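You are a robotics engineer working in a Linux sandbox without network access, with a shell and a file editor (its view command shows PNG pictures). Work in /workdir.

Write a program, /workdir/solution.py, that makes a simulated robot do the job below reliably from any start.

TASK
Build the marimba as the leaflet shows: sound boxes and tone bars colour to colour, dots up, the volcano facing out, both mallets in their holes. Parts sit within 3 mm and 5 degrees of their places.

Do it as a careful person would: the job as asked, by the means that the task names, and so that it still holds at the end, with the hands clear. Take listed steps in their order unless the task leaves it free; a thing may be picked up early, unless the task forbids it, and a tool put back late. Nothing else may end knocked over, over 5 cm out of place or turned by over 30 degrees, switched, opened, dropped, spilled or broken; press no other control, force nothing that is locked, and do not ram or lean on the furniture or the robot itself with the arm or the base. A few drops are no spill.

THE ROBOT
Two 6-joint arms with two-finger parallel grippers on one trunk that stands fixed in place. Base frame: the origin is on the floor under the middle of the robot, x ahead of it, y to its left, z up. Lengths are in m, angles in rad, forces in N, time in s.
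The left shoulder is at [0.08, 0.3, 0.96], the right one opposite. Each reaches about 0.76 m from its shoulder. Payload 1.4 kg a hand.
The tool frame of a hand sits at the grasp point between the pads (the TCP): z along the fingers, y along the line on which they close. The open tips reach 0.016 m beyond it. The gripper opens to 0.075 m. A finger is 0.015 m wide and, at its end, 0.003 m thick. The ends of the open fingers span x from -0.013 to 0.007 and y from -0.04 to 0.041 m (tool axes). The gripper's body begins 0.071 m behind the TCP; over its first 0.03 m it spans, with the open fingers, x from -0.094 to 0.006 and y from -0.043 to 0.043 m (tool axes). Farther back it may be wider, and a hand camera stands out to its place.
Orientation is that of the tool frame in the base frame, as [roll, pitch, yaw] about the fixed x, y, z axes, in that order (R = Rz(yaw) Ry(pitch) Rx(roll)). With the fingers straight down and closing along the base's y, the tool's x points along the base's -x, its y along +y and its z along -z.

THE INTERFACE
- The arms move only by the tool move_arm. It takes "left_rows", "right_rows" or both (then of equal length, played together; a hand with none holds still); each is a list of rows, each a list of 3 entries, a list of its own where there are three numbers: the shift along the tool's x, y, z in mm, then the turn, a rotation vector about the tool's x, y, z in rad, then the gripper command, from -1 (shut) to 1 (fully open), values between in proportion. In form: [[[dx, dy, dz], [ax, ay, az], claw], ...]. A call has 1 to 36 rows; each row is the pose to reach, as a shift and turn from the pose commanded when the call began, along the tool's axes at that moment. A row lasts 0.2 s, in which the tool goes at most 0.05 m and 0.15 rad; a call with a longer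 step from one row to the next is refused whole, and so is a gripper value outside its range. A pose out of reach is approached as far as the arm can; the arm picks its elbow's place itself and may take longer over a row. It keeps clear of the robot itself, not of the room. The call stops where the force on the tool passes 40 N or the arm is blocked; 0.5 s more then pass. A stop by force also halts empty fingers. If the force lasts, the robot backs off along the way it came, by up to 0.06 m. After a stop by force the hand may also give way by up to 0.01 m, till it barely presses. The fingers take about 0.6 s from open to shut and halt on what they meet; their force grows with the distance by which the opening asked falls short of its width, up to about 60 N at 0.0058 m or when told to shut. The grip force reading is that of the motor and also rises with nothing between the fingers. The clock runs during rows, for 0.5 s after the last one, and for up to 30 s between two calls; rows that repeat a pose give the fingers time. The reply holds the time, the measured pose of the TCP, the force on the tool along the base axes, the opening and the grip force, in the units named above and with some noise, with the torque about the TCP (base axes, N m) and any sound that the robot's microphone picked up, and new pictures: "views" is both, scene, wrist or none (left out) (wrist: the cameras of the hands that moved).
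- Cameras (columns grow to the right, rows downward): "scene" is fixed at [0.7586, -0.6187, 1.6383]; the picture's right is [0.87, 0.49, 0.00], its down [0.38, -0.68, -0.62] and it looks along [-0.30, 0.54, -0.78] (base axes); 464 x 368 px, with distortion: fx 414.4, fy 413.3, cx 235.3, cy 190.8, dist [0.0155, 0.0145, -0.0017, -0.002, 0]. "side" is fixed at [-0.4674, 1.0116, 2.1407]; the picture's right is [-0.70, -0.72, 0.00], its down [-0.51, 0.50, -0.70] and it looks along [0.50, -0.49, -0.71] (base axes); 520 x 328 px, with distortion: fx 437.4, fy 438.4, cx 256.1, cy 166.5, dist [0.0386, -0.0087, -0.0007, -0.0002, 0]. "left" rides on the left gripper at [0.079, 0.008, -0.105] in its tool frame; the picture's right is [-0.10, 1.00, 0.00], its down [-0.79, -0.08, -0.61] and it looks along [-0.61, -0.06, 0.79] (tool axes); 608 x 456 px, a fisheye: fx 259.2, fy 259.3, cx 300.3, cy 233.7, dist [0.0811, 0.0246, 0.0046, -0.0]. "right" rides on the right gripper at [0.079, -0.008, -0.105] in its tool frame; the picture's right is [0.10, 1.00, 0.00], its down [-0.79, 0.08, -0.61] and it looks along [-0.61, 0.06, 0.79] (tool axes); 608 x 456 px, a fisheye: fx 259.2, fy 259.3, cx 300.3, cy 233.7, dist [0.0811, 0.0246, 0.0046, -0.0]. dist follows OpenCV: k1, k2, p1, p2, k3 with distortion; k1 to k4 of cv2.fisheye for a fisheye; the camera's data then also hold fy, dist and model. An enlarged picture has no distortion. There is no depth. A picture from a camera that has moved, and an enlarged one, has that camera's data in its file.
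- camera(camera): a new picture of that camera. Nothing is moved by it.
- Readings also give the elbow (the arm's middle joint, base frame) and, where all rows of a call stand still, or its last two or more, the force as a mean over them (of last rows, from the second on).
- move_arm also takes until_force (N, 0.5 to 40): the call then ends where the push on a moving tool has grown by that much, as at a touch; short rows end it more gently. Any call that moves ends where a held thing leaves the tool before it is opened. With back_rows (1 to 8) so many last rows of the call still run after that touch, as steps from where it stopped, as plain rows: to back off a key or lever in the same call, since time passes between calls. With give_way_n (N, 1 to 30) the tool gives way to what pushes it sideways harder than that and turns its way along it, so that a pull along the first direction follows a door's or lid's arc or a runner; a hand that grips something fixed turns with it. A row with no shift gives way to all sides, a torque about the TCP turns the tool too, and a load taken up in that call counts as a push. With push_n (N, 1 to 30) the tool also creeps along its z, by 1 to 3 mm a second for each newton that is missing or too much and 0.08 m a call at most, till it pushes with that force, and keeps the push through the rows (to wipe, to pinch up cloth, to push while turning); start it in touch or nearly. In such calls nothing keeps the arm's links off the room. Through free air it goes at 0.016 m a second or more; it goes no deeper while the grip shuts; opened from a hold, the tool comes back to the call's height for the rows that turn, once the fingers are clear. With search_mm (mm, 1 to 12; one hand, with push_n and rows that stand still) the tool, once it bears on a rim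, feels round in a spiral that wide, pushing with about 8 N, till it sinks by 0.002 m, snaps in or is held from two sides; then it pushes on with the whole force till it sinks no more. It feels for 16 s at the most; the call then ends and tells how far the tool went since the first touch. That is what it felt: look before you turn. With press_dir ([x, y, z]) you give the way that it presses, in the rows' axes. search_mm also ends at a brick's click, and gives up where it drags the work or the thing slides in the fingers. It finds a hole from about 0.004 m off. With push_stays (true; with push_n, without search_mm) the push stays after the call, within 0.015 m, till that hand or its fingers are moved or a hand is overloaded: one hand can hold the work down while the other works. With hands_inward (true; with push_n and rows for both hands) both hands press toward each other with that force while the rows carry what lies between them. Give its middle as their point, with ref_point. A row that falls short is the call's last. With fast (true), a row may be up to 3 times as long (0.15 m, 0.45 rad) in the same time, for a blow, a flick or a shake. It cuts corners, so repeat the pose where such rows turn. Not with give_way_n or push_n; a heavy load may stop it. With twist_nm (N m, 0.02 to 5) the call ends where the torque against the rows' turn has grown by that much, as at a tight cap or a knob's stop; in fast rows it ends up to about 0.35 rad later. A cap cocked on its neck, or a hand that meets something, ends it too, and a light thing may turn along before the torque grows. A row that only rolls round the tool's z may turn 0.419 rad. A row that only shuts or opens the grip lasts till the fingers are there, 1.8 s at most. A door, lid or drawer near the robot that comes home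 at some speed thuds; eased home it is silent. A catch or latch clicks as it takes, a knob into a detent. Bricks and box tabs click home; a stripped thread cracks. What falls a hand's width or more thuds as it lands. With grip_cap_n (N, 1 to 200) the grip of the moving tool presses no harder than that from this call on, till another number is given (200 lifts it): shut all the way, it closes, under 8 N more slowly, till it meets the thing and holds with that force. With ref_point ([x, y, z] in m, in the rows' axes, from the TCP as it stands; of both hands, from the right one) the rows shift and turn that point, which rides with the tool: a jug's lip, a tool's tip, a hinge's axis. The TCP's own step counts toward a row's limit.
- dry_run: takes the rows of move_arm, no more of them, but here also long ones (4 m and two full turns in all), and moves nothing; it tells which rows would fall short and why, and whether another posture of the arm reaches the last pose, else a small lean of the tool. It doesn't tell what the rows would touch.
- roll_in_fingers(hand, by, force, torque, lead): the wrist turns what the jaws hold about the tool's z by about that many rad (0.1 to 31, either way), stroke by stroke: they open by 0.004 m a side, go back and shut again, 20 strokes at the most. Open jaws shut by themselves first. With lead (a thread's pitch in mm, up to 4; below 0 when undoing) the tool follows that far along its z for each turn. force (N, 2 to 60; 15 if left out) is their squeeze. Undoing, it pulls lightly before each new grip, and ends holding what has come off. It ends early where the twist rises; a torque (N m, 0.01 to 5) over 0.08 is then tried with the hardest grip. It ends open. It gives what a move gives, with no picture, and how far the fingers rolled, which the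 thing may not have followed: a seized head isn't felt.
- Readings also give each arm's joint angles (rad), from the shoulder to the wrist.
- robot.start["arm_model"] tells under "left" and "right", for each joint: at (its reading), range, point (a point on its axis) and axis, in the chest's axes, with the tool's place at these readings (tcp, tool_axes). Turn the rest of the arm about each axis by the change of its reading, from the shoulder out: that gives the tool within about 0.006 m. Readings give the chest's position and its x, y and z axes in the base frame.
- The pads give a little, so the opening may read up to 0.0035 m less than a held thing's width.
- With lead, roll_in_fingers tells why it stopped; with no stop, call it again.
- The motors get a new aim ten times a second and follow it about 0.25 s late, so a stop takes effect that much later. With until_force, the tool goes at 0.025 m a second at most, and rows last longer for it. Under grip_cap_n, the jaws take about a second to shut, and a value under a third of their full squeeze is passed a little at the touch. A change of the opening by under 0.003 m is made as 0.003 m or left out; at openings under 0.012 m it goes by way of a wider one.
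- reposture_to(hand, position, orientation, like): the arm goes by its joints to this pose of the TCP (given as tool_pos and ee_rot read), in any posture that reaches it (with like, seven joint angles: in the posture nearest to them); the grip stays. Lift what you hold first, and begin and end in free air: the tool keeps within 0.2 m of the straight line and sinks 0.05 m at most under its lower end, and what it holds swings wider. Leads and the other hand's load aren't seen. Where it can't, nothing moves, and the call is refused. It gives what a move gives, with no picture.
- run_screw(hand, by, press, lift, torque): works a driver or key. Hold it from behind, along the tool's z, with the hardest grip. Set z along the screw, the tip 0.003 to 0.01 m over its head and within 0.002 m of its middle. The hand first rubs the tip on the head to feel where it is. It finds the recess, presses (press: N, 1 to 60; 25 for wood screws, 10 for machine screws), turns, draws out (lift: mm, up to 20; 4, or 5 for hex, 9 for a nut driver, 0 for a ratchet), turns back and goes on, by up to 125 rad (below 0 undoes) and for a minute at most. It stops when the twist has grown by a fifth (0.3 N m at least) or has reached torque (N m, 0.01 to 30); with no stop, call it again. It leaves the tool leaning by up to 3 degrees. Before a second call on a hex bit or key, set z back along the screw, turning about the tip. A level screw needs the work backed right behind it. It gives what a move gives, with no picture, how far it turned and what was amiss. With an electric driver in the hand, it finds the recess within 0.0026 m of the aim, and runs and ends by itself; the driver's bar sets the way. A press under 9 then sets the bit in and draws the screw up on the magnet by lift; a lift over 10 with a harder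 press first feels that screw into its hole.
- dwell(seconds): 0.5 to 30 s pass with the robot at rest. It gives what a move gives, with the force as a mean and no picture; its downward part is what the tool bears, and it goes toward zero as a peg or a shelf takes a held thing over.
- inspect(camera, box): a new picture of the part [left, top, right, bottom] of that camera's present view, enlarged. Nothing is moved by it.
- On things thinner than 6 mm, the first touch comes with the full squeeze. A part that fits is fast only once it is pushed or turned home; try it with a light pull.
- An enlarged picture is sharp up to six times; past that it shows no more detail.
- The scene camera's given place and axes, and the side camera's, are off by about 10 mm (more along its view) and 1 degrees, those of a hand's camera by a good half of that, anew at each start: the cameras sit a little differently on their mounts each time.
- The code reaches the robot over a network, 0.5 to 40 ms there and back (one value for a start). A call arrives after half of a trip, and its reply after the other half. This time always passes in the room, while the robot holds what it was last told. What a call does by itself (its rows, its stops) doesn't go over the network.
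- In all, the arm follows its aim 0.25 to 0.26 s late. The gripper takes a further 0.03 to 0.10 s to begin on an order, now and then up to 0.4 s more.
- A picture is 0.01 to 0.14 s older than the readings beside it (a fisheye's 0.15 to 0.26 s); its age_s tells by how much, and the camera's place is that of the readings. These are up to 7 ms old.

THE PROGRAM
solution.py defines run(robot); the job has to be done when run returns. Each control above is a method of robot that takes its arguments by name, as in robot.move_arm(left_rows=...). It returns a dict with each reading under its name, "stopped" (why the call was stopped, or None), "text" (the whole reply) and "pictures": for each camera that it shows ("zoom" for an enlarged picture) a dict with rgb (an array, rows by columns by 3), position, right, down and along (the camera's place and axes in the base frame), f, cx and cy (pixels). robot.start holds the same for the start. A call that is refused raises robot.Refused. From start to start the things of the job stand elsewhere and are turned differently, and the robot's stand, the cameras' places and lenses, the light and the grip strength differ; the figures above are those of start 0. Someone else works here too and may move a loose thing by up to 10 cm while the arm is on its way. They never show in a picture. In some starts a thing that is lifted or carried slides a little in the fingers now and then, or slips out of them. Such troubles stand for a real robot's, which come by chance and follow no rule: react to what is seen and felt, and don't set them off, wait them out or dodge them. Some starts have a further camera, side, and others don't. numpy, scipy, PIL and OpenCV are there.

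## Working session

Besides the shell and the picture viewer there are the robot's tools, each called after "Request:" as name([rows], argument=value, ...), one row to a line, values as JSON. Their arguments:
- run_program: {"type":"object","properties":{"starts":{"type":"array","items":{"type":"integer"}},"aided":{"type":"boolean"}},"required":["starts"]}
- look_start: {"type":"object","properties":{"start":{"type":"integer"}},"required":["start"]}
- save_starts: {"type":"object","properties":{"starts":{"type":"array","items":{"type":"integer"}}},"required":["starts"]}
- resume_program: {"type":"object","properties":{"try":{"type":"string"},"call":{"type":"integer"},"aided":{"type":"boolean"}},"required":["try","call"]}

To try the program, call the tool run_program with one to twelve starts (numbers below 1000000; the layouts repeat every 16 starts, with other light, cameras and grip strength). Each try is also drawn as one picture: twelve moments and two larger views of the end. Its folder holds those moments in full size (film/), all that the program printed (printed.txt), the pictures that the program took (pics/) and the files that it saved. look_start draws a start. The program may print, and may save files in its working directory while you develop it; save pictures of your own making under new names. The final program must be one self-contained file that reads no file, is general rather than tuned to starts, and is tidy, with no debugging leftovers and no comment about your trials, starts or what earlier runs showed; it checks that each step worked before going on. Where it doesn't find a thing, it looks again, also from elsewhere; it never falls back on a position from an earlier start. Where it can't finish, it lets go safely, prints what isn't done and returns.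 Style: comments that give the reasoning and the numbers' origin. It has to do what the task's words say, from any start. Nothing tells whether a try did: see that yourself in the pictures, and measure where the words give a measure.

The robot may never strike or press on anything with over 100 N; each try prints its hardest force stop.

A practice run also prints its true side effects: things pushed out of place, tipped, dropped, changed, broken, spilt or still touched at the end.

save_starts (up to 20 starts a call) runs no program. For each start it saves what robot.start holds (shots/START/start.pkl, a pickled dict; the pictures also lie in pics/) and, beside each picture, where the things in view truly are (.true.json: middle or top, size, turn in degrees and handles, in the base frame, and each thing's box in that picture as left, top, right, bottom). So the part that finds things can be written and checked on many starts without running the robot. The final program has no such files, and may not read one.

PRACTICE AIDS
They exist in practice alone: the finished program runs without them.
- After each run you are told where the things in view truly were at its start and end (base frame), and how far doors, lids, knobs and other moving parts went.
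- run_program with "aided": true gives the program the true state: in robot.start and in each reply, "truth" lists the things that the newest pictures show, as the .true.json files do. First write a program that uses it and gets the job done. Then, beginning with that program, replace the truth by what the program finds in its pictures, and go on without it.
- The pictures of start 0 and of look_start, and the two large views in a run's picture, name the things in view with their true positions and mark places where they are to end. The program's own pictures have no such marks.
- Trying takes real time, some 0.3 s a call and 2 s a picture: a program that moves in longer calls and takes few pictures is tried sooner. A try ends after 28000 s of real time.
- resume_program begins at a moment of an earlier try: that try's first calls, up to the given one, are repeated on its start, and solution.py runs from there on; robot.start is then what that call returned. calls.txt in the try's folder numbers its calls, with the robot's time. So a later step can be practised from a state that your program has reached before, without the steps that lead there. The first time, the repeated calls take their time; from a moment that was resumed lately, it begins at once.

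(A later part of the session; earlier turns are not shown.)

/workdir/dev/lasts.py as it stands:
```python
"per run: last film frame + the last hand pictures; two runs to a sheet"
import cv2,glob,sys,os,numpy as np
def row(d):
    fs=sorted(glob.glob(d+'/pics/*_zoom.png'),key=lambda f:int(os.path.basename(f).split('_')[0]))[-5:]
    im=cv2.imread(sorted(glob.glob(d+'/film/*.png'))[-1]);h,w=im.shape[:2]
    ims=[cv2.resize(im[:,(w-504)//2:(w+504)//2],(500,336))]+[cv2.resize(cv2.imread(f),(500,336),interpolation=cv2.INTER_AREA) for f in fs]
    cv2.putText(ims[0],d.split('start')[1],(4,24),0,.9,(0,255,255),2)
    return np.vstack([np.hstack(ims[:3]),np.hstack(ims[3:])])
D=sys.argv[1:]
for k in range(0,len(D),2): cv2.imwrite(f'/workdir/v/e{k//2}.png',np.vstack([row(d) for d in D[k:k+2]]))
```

Request:
run_program(starts=[108,109,110,111,112,113,114,115,116,117])

```text
start 108: the program ran to its end; ended at 1484 s after 1004 calls; force stops 0; side effects: none; picture: runs/025_start108/film.png
truly, at the start (base frame, m): marimba frame middle [0.518, -0.041, 0.82], turned -90.0 degrees; red sound box middle [0.268, -0.134, 0.754], turned 106.0 degrees; red dotted tone bar middle [0.476, 0.323, 0.746], turned 175.0 degrees; orange sound box middle [0.681, 0.11, 0.754], turned 22.0 degrees; orange dotted tone bar middle [0.43, -0.393, 0.746], turned -1.0 degrees; yellow sound box middle [0.571, -0.341, 0.754], turned -53.0 degrees; yellow dotted tone bar middle [0.287, 0.297, 0.746], turned 6.0 degrees; green sound box middle [0.27, 0.115, 0.754], turned -104.0 degrees; green dotted tone bar middle [0.365, -0.402, 0.746], turned -5.0 degrees; teal sound box middle [0.258, -0.284, 0.754], turned -85.0 degrees; teal dotted tone bar middle [0.418, 0.394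, 0.746], turned 179.0 degrees; blue sound box middle [0.507, -0.363, 0.754], turned 152.0 degrees; blue dotted tone bar middle [0.587, -0.5, 0.746], turned -168.0 degrees; purple sound box middle [0.382, 0.214, 0.754], turned -31.0 degrees; purple dotted tone bar middle [0.293, -0.444, 0.746], turned 11.0 degrees; pink sound box middle [0.337, -0.075, 0.783], turned -93.0 degrees
truly, at the end (base frame, m): marimba frame middle [0.518, -0.041, 0.82], turned -90.0 degrees; red sound box middle [0.521, 0.131, 0.818], turned -91.0 degrees; red dotted tone bar middle [0.519, 0.131, 0.89], turned -90.0 degrees; orange sound box middle [0.52, 0.085, 0.821], turned -90.0 degrees; orange dotted tone bar middle [0.521, 0.085, 0.89], turned 90.0 degrees; yellow sound box middle [0.52, 0.039, 0.825], turned -90.0 degrees; yellow dotted tone bar middle [0.519, 0.04, 0.89], turned 90.0 degrees; green sound box middle [0.521, -0.007, 0.828], turned -90.0 degrees; green dotted tone bar middle [0.52, -0.007, 0.89], turned 90.0 degrees; teal sound box middle [0.521, -0.052, 0.832], turned -90.0 degrees; teal dotted tone bar middle [0.52, -0.053, 0.89], turned 90.0 degrees; blue sound box middle [0.52, -0.1, 0.835], turned -90.0 degrees; blue dotted tone bar middle [0.52, -0.1, 0.89], turned -90.0 degrees; purple sound box middle [0.52, -0.145, 0.839], turned -90.0 degrees; purple dotted tone bar middle [0.52, -0.145, 0.89], turned 90.0 degrees; pink sound box middle [0.519, -0.191, 0.842], turned -90.0 degrees
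The marimba is built.

start 109: the program ran to its end; ended at 2681 s after 1544 calls; force stops 0; side effects: none; picture: runs/025_start109/film.png
truly, at the start (base frame, m): marimba frame middle [0.618, 0.009, 0.82], turned -90.0 degrees; red sound box middle [0.425, -0.065, 0.808], turned -90.0 degrees; red dotted tone bar middle [0.621, 0.376, 0.746], turned -4.0 degrees; orange sound box middle [0.364, -0.047, 0.758], turned 7.0 degrees; orange dotted tone bar middle [0.537, -0.408, 0.746], turned 0.0 degrees; yellow sound box middle [0.425, -0.165, 0.801], turned -90.0 degrees; yellow dotted tone bar middle [0.399, 0.409, 0.746], turned -178.0 degrees; green sound box middle [0.542, 0.3, 0.754], turned -127.0 degrees; green dotted tone bar middle [0.472, -0.392, 0.746], turned 8.0 degrees; teal sound box middle [0.482, -0.235, 0.758], turned 168.0 degrees; teal dotted tone bar middle [0.56, 0.457, 0.746], turned -172.0 degrees; blue sound box middle [0.487, 0.004, 0.754], turned 90.0 degrees; blue dotted tone bar middle [0.661, -0.456, 0.746], turned -162.0 degrees; purple sound box middle [0.776, 0.086, 0.754], turned -89.0 degrees; purple dotted tone bar middle [0.39, -0.355, 0.746], turned 170.0 degrees; pink sound box middle [0.499, -0.095, 0.754], turned -51.0 degrees
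truly, at the end (base frame, m): marimba frame middle [0.621, -0.222, 0.82], turned -82.0 degrees; red sound box middle [0.599, -0.051, 0.818], turned -82.0 degrees; red dotted tone bar middle [0.597, -0.052, 0.89], turned 99.0 degrees; orange sound box middle [0.605, -0.096, 0.821], turned -82.0 degrees; orange dotted tone bar middle [0.604, -0.097, 0.89], turned 98.0 degrees; yellow sound box middle [0.611, -0.142, 0.825], turned -81.0 degrees; yellow dotted tone bar middle [0.61, -0.142, 0.89], turned 99.0 degrees; green sound box middle [0.618, -0.187, 0.828], turned 98.0 degrees; green dotted tone bar middle [0.617, -0.187, 0.89], turned 99.0 degrees; teal sound box middle [0.624, -0.232, 0.832], turned 98.0 degrees; teal dotted tone bar middle [0.624, -0.234, 0.89], turned -82.0 degrees; blue sound box middle [0.631, -0.278, 0.835], turned -82.0 degrees; blue dotted tone bar middle [0.63, -0.278, 0.89], turned 98.0 degrees; purple sound box middle [0.638, -0.325, 0.839], turned -83.0 degrees; purple dotted tone bar middle [0.638, -0.323, 0.89], turned 99.0 degrees; pink sound box middle [0.645, -0.369, 0.842], turned -82.0 degrees
Setback: from close by the teal box lies otherwise.
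Setback: the purple box can't be reached.
Setback: the purple box can't be reached.
Setback: the purple box can't be reached.
Setback: the purple box can't be reached.
Setback: the purple box can't be reached.
Setback: the purple box can't be reached.
Setback: the purple box can't be reached.
Setback: the panel isn't quite where it was.
Setback: the right hand can't get at the panel.
The marimba is built.

start 110: the program ran to its end; ended at 1698 s after 1002 calls; force stops 0; side effects: none; picture: runs/025_start110/film.png
truly, at the start (base frame, m): marimba frame middle [0.468, 0.009, 0.82], turned -90.0 degrees; red sound box middle [0.275, -0.065, 0.808], turned -90.0 degrees; red dotted tone bar middle [0.448, 0.385, 0.746], turned 177.0 degrees; orange sound box middle [0.219, 0.182, 0.759], turned -4.0 degrees; orange dotted tone bar middle [0.38, -0.406, 0.746], turned -7.0 degrees; yellow sound box middle [0.337, 0.076, 0.768], turned 103.0 degrees; yellow dotted tone bar middle [0.32, 0.455, 0.746], turned -8.0 degrees; green sound box middle [0.345, -0.085, 0.754], turned -91.0 degrees; green dotted tone bar middle [0.316, -0.381, 0.746], turned 3.0 degrees; teal sound box middle [0.214, 0.042, 0.754], turned -99.0 degrees; teal dotted tone bar middle [0.38, 0.382, 0.746], turned -1.0 degrees; blue sound box middle [0.275, -0.115, 0.79], turned -90.0 degrees; blue dotted tone bar middle [0.523, -0.327, 0.746], turned 19.0 degrees; purple sound box middle [0.345, 0.232, 0.765], turned -11.0 degrees; purple dotted tone bar middle [0.237, -0.38, 0.746], turned -154.0 degrees; pink sound box middle [0.339, 0.026, 0.754], turned -69.0 degrees
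truly, at the end (base frame, m): marimba frame middle [0.509, 0.023, 0.82], turned -84.0 degrees; red sound box middle [0.493, 0.193, 0.818], turned -84.0 degrees; red dotted tone bar middle [0.493, 0.194, 0.89], turned -84.0 degrees; orange sound box middle [0.497, 0.148, 0.821], turned -84.0 degrees; orange dotted tone bar middle [0.498, 0.148, 0.89], turned 96.0 degrees; yellow sound box middle [0.502, 0.102, 0.825], turned -84.0 degrees; yellow dotted tone bar middle [0.502, 0.102, 0.89], turned -84.0 degrees; green sound box middle [0.507, 0.056, 0.828], turned -84.0 degrees; green dotted tone bar middle [0.507, 0.057, 0.89], turned 96.0 degrees; teal sound box middle [0.512, 0.01, 0.832], turned 96.0 degrees; teal dotted tone bar middle [0.511, 0.011, 0.89], turned -84.0 degrees; blue sound box middle [0.517, -0.035, 0.835], turned -85.0 degrees; blue dotted tone bar middle [0.516, -0.034, 0.89], turned 96.0 degrees; purple sound box middle [0.521, -0.081, 0.839], turned -84.0 degrees; purple dotted tone bar middle [0.521, -0.08, 0.89], turned -84.0 degrees; pink sound box middle [0.527, -0.126, 0.842], turned -84.0 degrees
Setback: from close by there is no room for that grasp on the orange box.
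The marimba is built.

start 111: the program ran to its end; ended at 2162 s after 1137 calls; force stops 0; side effects: mar box6 on the floor; picture: runs/025_start111/film.png
truly, at the start (base frame, m): marimba frame middle [0.468, 0.059, 0.82], turned -90.0 degrees; red sound box middle [0.275, -0.015, 0.808], turned -90.0 degrees; red dotted tone bar middle [0.479, 0.456, 0.746], turned 24.0 degrees; orange sound box middle [0.341, 0.289, 0.754], turned 84.0 degrees; orange dotted tone bar middle [0.523, -0.407, 0.746], turned -72.0 degrees; yellow sound box middle [0.353, -0.236, 0.754], turned -70.0 degrees; yellow dotted tone bar middle [0.322, 0.472, 0.746], turned -179.0 degrees; green sound box middle [0.213, 0.134, 0.754], turned 88.0 degrees; green dotted tone bar middle [0.287, -0.316, 0.746], turned 4.0 degrees; teal sound box middle [0.338, -0.022, 0.754], turned 66.0 degrees; teal dotted tone bar middle [0.371, 0.46, 0.746], turned 0.0 degrees; blue sound box middle [0.202, -0.166, 0.754], turned -79.0 degrees; blue dotted tone bar middle [0.538, -0.288, 0.746], turned -89.0 degrees; purple sound box middle [0.277, 0.329, 0.754], turned 139.0 degrees; purple dotted tone bar middle [0.219, -0.304, 0.746], turned -172.0 degrees; pink sound box middle [0.216, 0.064, 0.775], turned -83.0 degrees
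truly, at the end (base frame, m): marimba frame middle [0.468, 0.059, 0.82], turned -90.0 degrees; red sound box middle [0.471, 0.231, 0.818], turned 90.0 degrees; red dotted tone bar middle [0.479, 0.456, 0.746], turned 24.0 degrees; orange sound box middle [0.47, 0.185, 0.821], turned -90.0 degrees; orange dotted tone bar middle [0.523, -0.407, 0.746], turned -72.0 degrees; yellow sound box middle [0.47, 0.139, 0.825], turned -89.0 degrees; yellow dotted tone bar middle [0.322, 0.472, 0.746], turned -179.0 degrees; green sound box middle [0.47, 0.093, 0.828], turned -90.0 degrees; green dotted tone bar middle [0.287, -0.316, 0.746], turned 4.0 degrees; teal sound box middle [0.47, 0.047, 0.832], turned -90.0 degrees; teal dotted tone bar middle [0.371, 0.46, 0.746], turned 0.0 degrees; blue sound box middle [-0.151, -0.451, 0.014], turned 71.0 degrees; blue dotted tone bar middle [0.538, -0.288, 0.746], turned -89.0 degrees; purple sound box middle [0.469, -0.045, 0.839], turned -90.0 degrees; purple dotted tone bar middle [0.219, -0.304, 0.746], turned -172.0 degrees; pink sound box middle [0.47, -0.091, 0.842], turned -90.0 degrees
Setback: from close by the orange box lies otherwise.
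Setback: the first mallet isn't in sight.
Setback: the rack isn't quite where it was.
Setback: the blue box isn't where it should be.
Setback: the blue box isn't in sight.
Setback: the blue box isn't in sight.
Setback: the blue box isn't in sight.
Setback: the blue box isn't in sight.
Setback: the blue box isn't in sight.
Setback: the blue box isn't in sight.
Setback: the blue box isn't in sight.
Setback: the blue box isn't in sight.
Not fitted: blue box, panel, red bar, orange bar, yellow bar, green bar, teal bar, blue bar, purple bar, pink bar, first mallet, second mallet.

start 112: the program ran to its end; ended at 1970 s after 1212 calls; force stops 0; side effects: none; picture: runs/025_start112/film.png
truly, at the start (base frame, m): marimba frame middle [0.568, 0.109, 0.82], turned -90.0 degrees; red sound box middle [0.442, 0.026, 0.754], turned -82.0 degrees; red dotted tone bar middle [0.632, 0.498, 0.746], turned -11.0 degrees; orange sound box middle [0.445, 0.205, 0.758], turned -176.0 degrees; orange dotted tone bar middle [0.48, -0.294, 0.746], turned 5.0 degrees; yellow sound box middle [0.441, -0.065, 0.77], turned -86.0 degrees; yellow dotted tone bar middle [0.329, 0.492, 0.746], turned -3.0 degrees; green sound box middle [0.375, 0.285, 0.797], turned -90.0 degrees; green dotted tone bar middle [0.425, -0.272, 0.746], turned -1.0 degrees; teal sound box middle [0.707, 0.22, 0.754], turned -13.0 degrees; teal dotted tone bar middle [0.48, 0.519, 0.746], turned 7.0 degrees; blue sound box middle [0.633, -0.202, 0.754], turned 55.0 degrees; blue dotted tone bar middle [0.539, -0.33, 0.746], turned 178.0 degrees; purple sound box middle [0.319, 0.344, 0.754], turned -98.0 degrees; purple dotted tone bar middle [0.367, -0.362, 0.746], turned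 0.0 degrees; pink sound box middle [0.375, 0.085, 0.783], turned -90.0 degrees
truly, at the end (base frame, m): marimba frame middle [0.561, -0.004, 0.82], turned -83.0 degrees; red sound box middle [0.543, 0.167, 0.818], turned 97.0 degrees; red dotted tone bar middle [0.543, 0.167, 0.89], turned -83.0 degrees; orange sound box middle [0.549, 0.121, 0.821], turned -83.0 degrees; orange dotted tone bar middle [0.547, 0.121, 0.89], turned 98.0 degrees; yellow sound box middle [0.554, 0.076, 0.825], turned -83.0 degrees; yellow dotted tone bar middle [0.553, 0.077, 0.89], turned 97.0 degrees; green sound box middle [0.559, 0.03, 0.828], turned -83.0 degrees; green dotted tone bar middle [0.558, 0.03, 0.89], turned -83.0 degrees; teal sound box middle [0.564, -0.016, 0.832], turned -83.0 degrees; teal dotted tone bar middle [0.566, -0.016, 0.89], turned -83.0 degrees; blue sound box middle [0.57, -0.061, 0.835], turned 97.0 degrees; blue dotted tone bar middle [0.569, -0.062, 0.89], turned 97.0 degrees; purple sound box middle [0.575, -0.107, 0.839], turned -83.0 degrees; purple dotted tone bar middle [0.574, -0.108, 0.89], turned 97.0 degrees; pink sound box middle [0.58, -0.152, 0.842], turned -83.0 degrees
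Setback: the orange box hardly moved.
Setback: the jaws don't hold the orange box as planned.
Setback: the purple box isn't quite where it was.
Setback: the teal box hardly moved.
Setback: the teal box hardly moved.
The marimba is built.

start 113: the program ran to its end; ended at 2238 s after 1255 calls; force stops 0; side effects: none; picture: runs/025_start113/film.png
truly, at the start (base frame, m): marimba frame middle [0.468, -0.041, 0.82], turned -90.0 degrees; red sound box middle [0.359, -0.105, 0.768], turned -67.0 degrees; red dotted tone bar middle [0.455, 0.32, 0.746], turned -178.0 degrees; orange sound box middle [0.275, 0.035, 0.804], turned -90.0 degrees; orange dotted tone bar middle [0.394, -0.403, 0.746], turned 9.0 degrees; yellow sound box middle [0.338, -0.275, 0.754], turned 74.0 degrees; yellow dotted tone bar middle [0.254, 0.359, 0.746], turned 0.0 degrees; green sound box middle [0.211, 0.163, 0.758], turned 0.0 degrees; green dotted tone bar middle [0.3, -0.444, 0.746], turned 170.0 degrees; teal sound box middle [0.384, 0.301, 0.754], turned -121.0 degrees; teal dotted tone bar middle [0.656, 0.076, 0.746], turned 156.0 degrees; blue sound box middle [0.633, -0.076, 0.754], turned 173.0 degrees; blue dotted tone bar middle [0.532, -0.408, 0.746], turned -114.0 degrees; purple sound box middle [0.216, -0.044, 0.779], turned -116.0 degrees; purple dotted tone bar middle [0.228, -0.467, 0.746], turned 4.0 degrees; pink sound box middle [0.345, -0.043, 0.754], turned 42.0 degrees
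truly, at the end (base frame, m): marimba frame middle [0.438, -0.157, 0.82], turned -95.0 degrees; red sound box middle [0.457, 0.014, 0.818], turned -96.0 degrees; red dotted tone bar middle [0.457, 0.014, 0.89], turned -96.0 degrees; orange sound box middle [0.452, -0.031, 0.821], turned 84.0 degrees; orange dotted tone bar middle [0.453, -0.031, 0.89], turned 84.0 degrees; yellow sound box middle [0.447, -0.078, 0.825], turned -95.0 degrees; yellow dotted tone bar middle [0.449, -0.077, 0.89], turned -95.0 degrees; green sound box middle [0.444, -0.123, 0.828], turned -96.0 degrees; green dotted tone bar middle [0.445, -0.122, 0.89], turned -95.0 degrees; teal sound box middle [0.44, -0.169, 0.832], turned -95.0 degrees; teal dotted tone bar middle [0.438, -0.169, 0.89], turned 85.0 degrees; blue sound box middle [0.436, -0.214, 0.835], turned -95.0 degrees; blue dotted tone bar middle [0.436, -0.214, 0.89], turned -95.0 degrees; purple sound box middle [0.431, -0.26, 0.839], turned 85.0 degrees; purple dotted tone bar middle [0.432, -0.26, 0.89], turned 85.0 degrees; pink sound box middle [0.427, -0.306, 0.842], turned -95.0 degrees
Setback: the left arm was stopped: stopped in row 20 (left hand): the arm was blocked (forearm on something outside); the commanded pose is now the measured one.
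Setback: the teal bar hardly moved.
Setback: the frame isn't where it should be.
Setback: the frame isn't where it should be.
Setback: the frame isn't where it should be.
Setback: the frame isn't where it should be.
Setback: the frame isn't where it should be.
Setback: the frame isn't where it should be.
Setback: the frame isn't where it should be.
Setback: the frame isn't where it should be.
The marimba is built.

start 114: the program ran to its end; ended at 1882 s after 1044 calls; force stops 0; side effects: none; picture: runs/025_start114/film.png
truly, at the start (base frame, m): marimba frame middle [0.582, 0.01, 0.82], turned 160.0 degrees; red sound box middle [0.275, -0.115, 0.808], turned -90.0 degrees; red dotted tone bar middle [0.522, 0.215, 0.746], turned -90.0 degrees; orange sound box middle [0.214, -0.167, 0.754], turned 89.0 degrees; orange dotted tone bar middle [0.437, -0.261, 0.746], turned -75.0 degrees; yellow sound box middle [0.275, -0.215, 0.801], turned -90.0 degrees; yellow dotted tone bar middle [0.247, 0.368, 0.746], turned 11.0 degrees; green sound box middle [0.275, 0.135, 0.797], turned -90.0 degrees; green dotted tone bar middle [0.407, -0.455, 0.746], turned 6.0 degrees; teal sound box middle [0.275, -0.015, 0.794], turned -90.0 degrees; teal dotted tone bar middle [0.478, 0.415, 0.746], turned 167.0 degrees; blue sound box middle [0.275, -0.165, 0.79], turned -90.0 degrees; blue dotted tone bar middle [0.532, -0.486, 0.746], turned 168.0 degrees; purple sound box middle [0.275, 0.085, 0.787], turned -90.0 degrees; purple dotted tone bar middle [0.287, -0.364, 0.746], turned 154.0 degrees; pink sound box middle [0.275, -0.065, 0.783], turned -90.0 degrees
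truly, at the end (base frame, m): marimba frame middle [0.541, 0.034, 0.82], turned 147.0 degrees; red sound box middle [0.684, -0.062, 0.818], turned 147.0 degrees; red dotted tone bar middle [0.683, -0.063, 0.89], turned 147.0 degrees; orange sound box middle [0.646, -0.037, 0.821], turned -33.0 degrees; orange dotted tone bar middle [0.644, -0.039, 0.89], turned -34.0 degrees; yellow sound box middle [0.607, -0.012, 0.825], turned 147.0 degrees; yellow dotted tone bar middle [0.607, -0.014, 0.89], turned 147.0 degrees; green sound box middle [0.568, 0.013, 0.828], turned 147.0 degrees; green dotted tone bar middle [0.568, 0.012, 0.89], turned 146.0 degrees; teal sound box middle [0.53, 0.039, 0.832], turned -33.0 degrees; teal dotted tone bar middle [0.53, 0.037, 0.89], turned -34.0 degrees; blue sound box middle [0.491, 0.064, 0.835], turned -33.0 degrees; blue dotted tone bar middle [0.491, 0.063, 0.89], turned -34.0 degrees; purple sound box middle [0.453, 0.09, 0.839], turned -34.0 degrees; purple dotted tone bar middle [0.453, 0.088, 0.89], turned 146.0 degrees; pink sound box middle [0.415, 0.115, 0.842], turned 147.0 degrees
Setback: the frame isn't where it should be.
Setback: the frame isn't where it should be.
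Setback: the frame isn't where it should be.
Setback: the frame isn't where it should be.
Setback: the frame isn't where it should be.
Setback: the frame isn't where it should be.
Setback: the frame isn't where it should be.
Setback: the frame isn't where it should be.
The marimba is built.

start 115: the program ran to its end; ended at 1779 s after 1059 calls; force stops 0; side effects: none; picture: runs/025_start115/film.png
truly, at the start (base frame, m): marimba frame middle [0.52, 0.101, 0.82], turned -90.0 degrees; red sound box middle [0.266, 0.24, 0.754], turned -94.0 degrees; red dotted tone bar middle [0.687, 0.306, 0.746], turned -1.0 degrees; orange sound box middle [0.269, 0.139, 0.797], turned 24.0 degrees; orange dotted tone bar middle [0.439, -0.272, 0.746], turned 6.0 degrees; yellow sound box middle [0.266, -0.087, 0.758], turned -10.0 degrees; yellow dotted tone bar middle [0.284, 0.512, 0.746], turned -1.0 degrees; green sound box middle [0.391, 0.311, 0.754], turned 70.0 degrees; green dotted tone bar middle [0.371, -0.23, 0.746], turned -7.0 degrees; teal sound box middle [0.257, 0.065, 0.754], turned 87.0 degrees; teal dotted tone bar middle [0.459, 0.482, 0.746], turned -9.0 degrees; blue sound box middle [0.388, -0.003, 0.754], turned 60.0 degrees; blue dotted tone bar middle [0.579, -0.346, 0.746], turned -48.0 degrees; purple sound box middle [0.391, 0.133, 0.754], turned -96.0 degrees; purple dotted tone bar middle [0.283, -0.225, 0.746], turned -2.0 degrees; pink sound box middle [0.344, 0.393, 0.758], turned 47.0 degrees
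truly, at the end (base frame, m): marimba frame middle [0.52, 0.101, 0.82], turned -90.0 degrees; red sound box middle [0.521, 0.274, 0.818], turned -90.0 degrees; red dotted tone bar middle [0.521, 0.274, 0.89], turned 90.0 degrees; orange sound box middle [0.521, 0.228, 0.821], turned 91.0 degrees; orange dotted tone bar middle [0.521, 0.228, 0.89], turned 91.0 degrees; yellow sound box middle [0.521, 0.182, 0.825], turned 90.0 degrees; yellow dotted tone bar middle [0.521, 0.182, 0.89], turned -89.0 degrees; green sound box middle [0.522, 0.136, 0.828], turned 91.0 degrees; green dotted tone bar middle [0.522, 0.136, 0.89], turned 91.0 degrees; teal sound box middle [0.523, 0.089, 0.832], turned -89.0 degrees; teal dotted tone bar middle [0.521, 0.09, 0.89], turned -90.0 degrees; blue sound box middle [0.522, 0.044, 0.835], turned 90.0 degrees; blue dotted tone bar middle [0.523, 0.044, 0.89], turned -89.0 degrees; purple sound box middle [0.524, -0.002, 0.839], turned -90.0 degrees; purple dotted tone bar middle [0.522, -0.003, 0.89], turned -90.0 degrees; pink sound box middle [0.523, -0.048, 0.842], turned -90.0 degrees
Setback: the fingers don't get round the red box.
Setback: the fingers don't get round the purple box.
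Setback: from close by there is no room for that grasp on the purple box.
The marimba is built.

start 116: the program ran to its end; ended at 1930 s after 1272 calls; force stops 0; side effects: none; picture: runs/025_start116/film.png
truly, at the start (base frame, m): marimba frame middle [0.568, 0.059, 0.82], turned -90.0 degrees; red sound box middle [0.613, -0.23, 0.754], turned -154.0 degrees; red dotted tone bar middle [0.559, 0.437, 0.746], turned -5.0 degrees; orange sound box middle [0.308, 0.299, 0.754], turned -122.0 degrees; orange dotted tone bar middle [0.489, -0.36, 0.746], turned 8.0 degrees; yellow sound box middle [0.311, -0.106, 0.754], turned 104.0 degrees; yellow dotted tone bar middle [0.354, 0.458, 0.746], turned 1.0 degrees; green sound box middle [0.795, 0.25, 0.754], turned -139.0 degrees; green dotted tone bar middle [0.416, -0.329, 0.746], turned -5.0 degrees; teal sound box middle [0.31, 0.135, 0.754], turned -105.0 degrees; teal dotted tone bar middle [0.489, 0.424, 0.746], turned -3.0 degrees; blue sound box middle [0.3, 0.013, 0.754], turned 76.0 degrees; blue dotted tone bar middle [0.624, -0.325, 0.746], turned -80.0 degrees; purple sound box middle [0.439, 0.037, 0.754], turned -87.0 degrees; purple dotted tone bar middle [0.353, -0.354, 0.746], turned -173.0 degrees; pink sound box middle [0.375, 0.035, 0.783], turned -90.0 degrees
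truly, at the end (base frame, m): marimba frame middle [0.568, 0.059, 0.82], turned -90.0 degrees; red sound box middle [0.57, 0.23, 0.818], turned 90.0 degrees; red dotted tone bar middle [0.569, 0.231, 0.89], turned -90.0 degrees; orange sound box middle [0.569, 0.184, 0.821], turned -90.0 degrees; orange dotted tone bar middle [0.569, 0.186, 0.89], turned -90.0 degrees; yellow sound box middle [0.57, 0.139, 0.825], turned 90.0 degrees; yellow dotted tone bar middle [0.569, 0.139, 0.89], turned -90.0 degrees; green sound box middle [0.571, 0.093, 0.828], turned 89.0 degrees; green dotted tone bar middle [0.57, 0.094, 0.89], turned 90.0 degrees; teal sound box middle [0.57, 0.046, 0.832], turned 90.0 degrees; teal dotted tone bar middle [0.569, 0.046, 0.89], turned -90.0 degrees; blue sound box middle [0.569, 0.001, 0.835], turned 90.0 degrees; blue dotted tone bar middle [0.569, 0.0, 0.89], turned -90.0 degrees; purple sound box middle [0.569, -0.045, 0.839], turned -90.0 degrees; purple dotted tone bar middle [0.569, -0.046, 0.89], turned -90.0 degrees; pink sound box middle [0.57, -0.091, 0.842], turned -90.0 degrees
Setback: the right arm refused a move: row 1 steps farther than a row can; nothing moved.
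Setback: the frame isn't where it should be.
Setback: a finger has landed on or beside the purple box.
The marimba is built.

start 117: the program ran to its end; ended at 2162 s after 1192 calls; force stops 0; side effects: none; picture: runs/025_start117/film.png
truly, at the start (base frame, m): marimba frame middle [0.487, 0.074, 0.82], turned -91.0 degrees; red sound box middle [0.275, -0.015, 0.808], turned -90.0 degrees; red dotted tone bar middle [0.455, 0.443, 0.746], turned 4.0 degrees; orange sound box middle [0.359, 0.101, 0.773], turned -154.0 degrees; orange dotted tone bar middle [0.432, -0.324, 0.746], turned 7.0 degrees; yellow sound box middle [0.193, -0.02, 0.768], turned 83.0 degrees; yellow dotted tone bar middle [0.26, 0.446, 0.746], turned -4.0 degrees; green sound box middle [0.275, 0.235, 0.797], turned -90.0 degrees; green dotted tone bar middle [0.338, -0.395, 0.746], turned -26.0 degrees; teal sound box middle [0.205, 0.058, 0.754], turned -96.0 degrees; teal dotted tone bar middle [0.391, 0.453, 0.746], turned -3.0 degrees; blue sound box middle [0.333, -0.224, 0.754], turned 50.0 degrees; blue dotted tone bar middle [0.535, -0.318, 0.746], turned -164.0 degrees; purple sound box middle [0.342, 0.154, 0.754], turned 83.0 degrees; purple dotted tone bar middle [0.235, -0.272, 0.746], turned -10.0 degrees; pink sound box middle [0.215, 0.234, 0.754], turned -124.0 degrees
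truly, at the end (base frame, m): marimba frame middle [0.487, 0.074, 0.82], turned -91.0 degrees; red sound box middle [0.493, 0.247, 0.818], turned 90.0 degrees; red dotted tone bar middle [0.491, 0.246, 0.89], turned 89.0 degrees; orange sound box middle [0.491, 0.2, 0.821], turned 89.0 degrees; orange dotted tone bar middle [0.491, 0.201, 0.89], turned 89.0 degrees; yellow sound box middle [0.491, 0.154, 0.825], turned -91.0 degrees; yellow dotted tone bar middle [0.49, 0.153, 0.89], turned -91.0 degrees; green sound box middle [0.49, 0.109, 0.828], turned 89.0 degrees; green dotted tone bar middle [0.49, 0.107, 0.89], turned -91.0 degrees; teal sound box middle [0.489, 0.062, 0.832], turned -90.0 degrees; teal dotted tone bar middle [0.489, 0.062, 0.89], turned -91.0 degrees; blue sound box middle [0.488, 0.015, 0.835], turned 89.0 degrees; blue dotted tone bar middle [0.488, 0.015, 0.89], turned -91.0 degrees; purple sound box middle [0.487, -0.031, 0.839], turned -91.0 degrees; purple dotted tone bar middle [0.487, -0.031, 0.89], turned -91.0 degrees; pink sound box middle [0.487, -0.076, 0.842], turned -91.0 degrees
Setback: the yellow box hardly moved.
Setback: the yellow box isn't where it should be.
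Setback: the right arm was stopped: out of reach.
Setback: the yellow box isn't where it should be.
Setback: the yellow box hardly moved.
Setback: from close by there is no room for that grasp on the teal box.
Setback: from close by there is no room for that grasp on the teal box.
Setback: the teal box isn't where it should be.
Setback: the teal box isn't where it should be.
Setback: the purple bar won't go in.
The marimba is built.
```

```bash
cd /workdir; cmp solution.py final_024.py && echo same; export OMP_NUM_THREADS=1; python dev/lasts.py $(for s in 108 109 110 112 113 114 115 116 117; do echo runs/025_start$s; done); ls v/e*.png; cat runs/025_start111/printed.txt; ls runs/025_start111 runs/025_start111/film
```

```text
same
v/e0.png
v/e1.png
v/e2.png
v/e3.png
v/e4.png
Setback: from close by the orange box lies otherwise.
Setback: the first mallet isn't in sight.
Setback: the rack isn't quite where it was.
Setback: the blue box isn't where it should be.
Setback: the blue box isn't in sight.
Setback: the blue box isn't in sight.
Setback: the blue box isn't in sight.
Setback: the blue box isn't in sight.
Setback: the blue box isn't in sight.
Setback: the blue box isn't in sight.
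Setback: the blue box isn't in sight.
Setback: the blue box isn't in sight.
Not fitted: blue box, panel, red bar, orange bar, yellow bar, green bar, teal bar, blue bar, purple bar, pink bar, first mallet, second mallet.
runs/025_start111:
calls.txt
film
film.png
pics
printed.txt
solution.py

runs/025_start111/film:
00_0s.png
01_49s.png
02_145s.png
03_211s.png
04_353s.png
05_490s.png
06_775s.png
07_1074s.png
08_1325s.png
09_1550s.png
10_1916s.png
11_2162s.png
```

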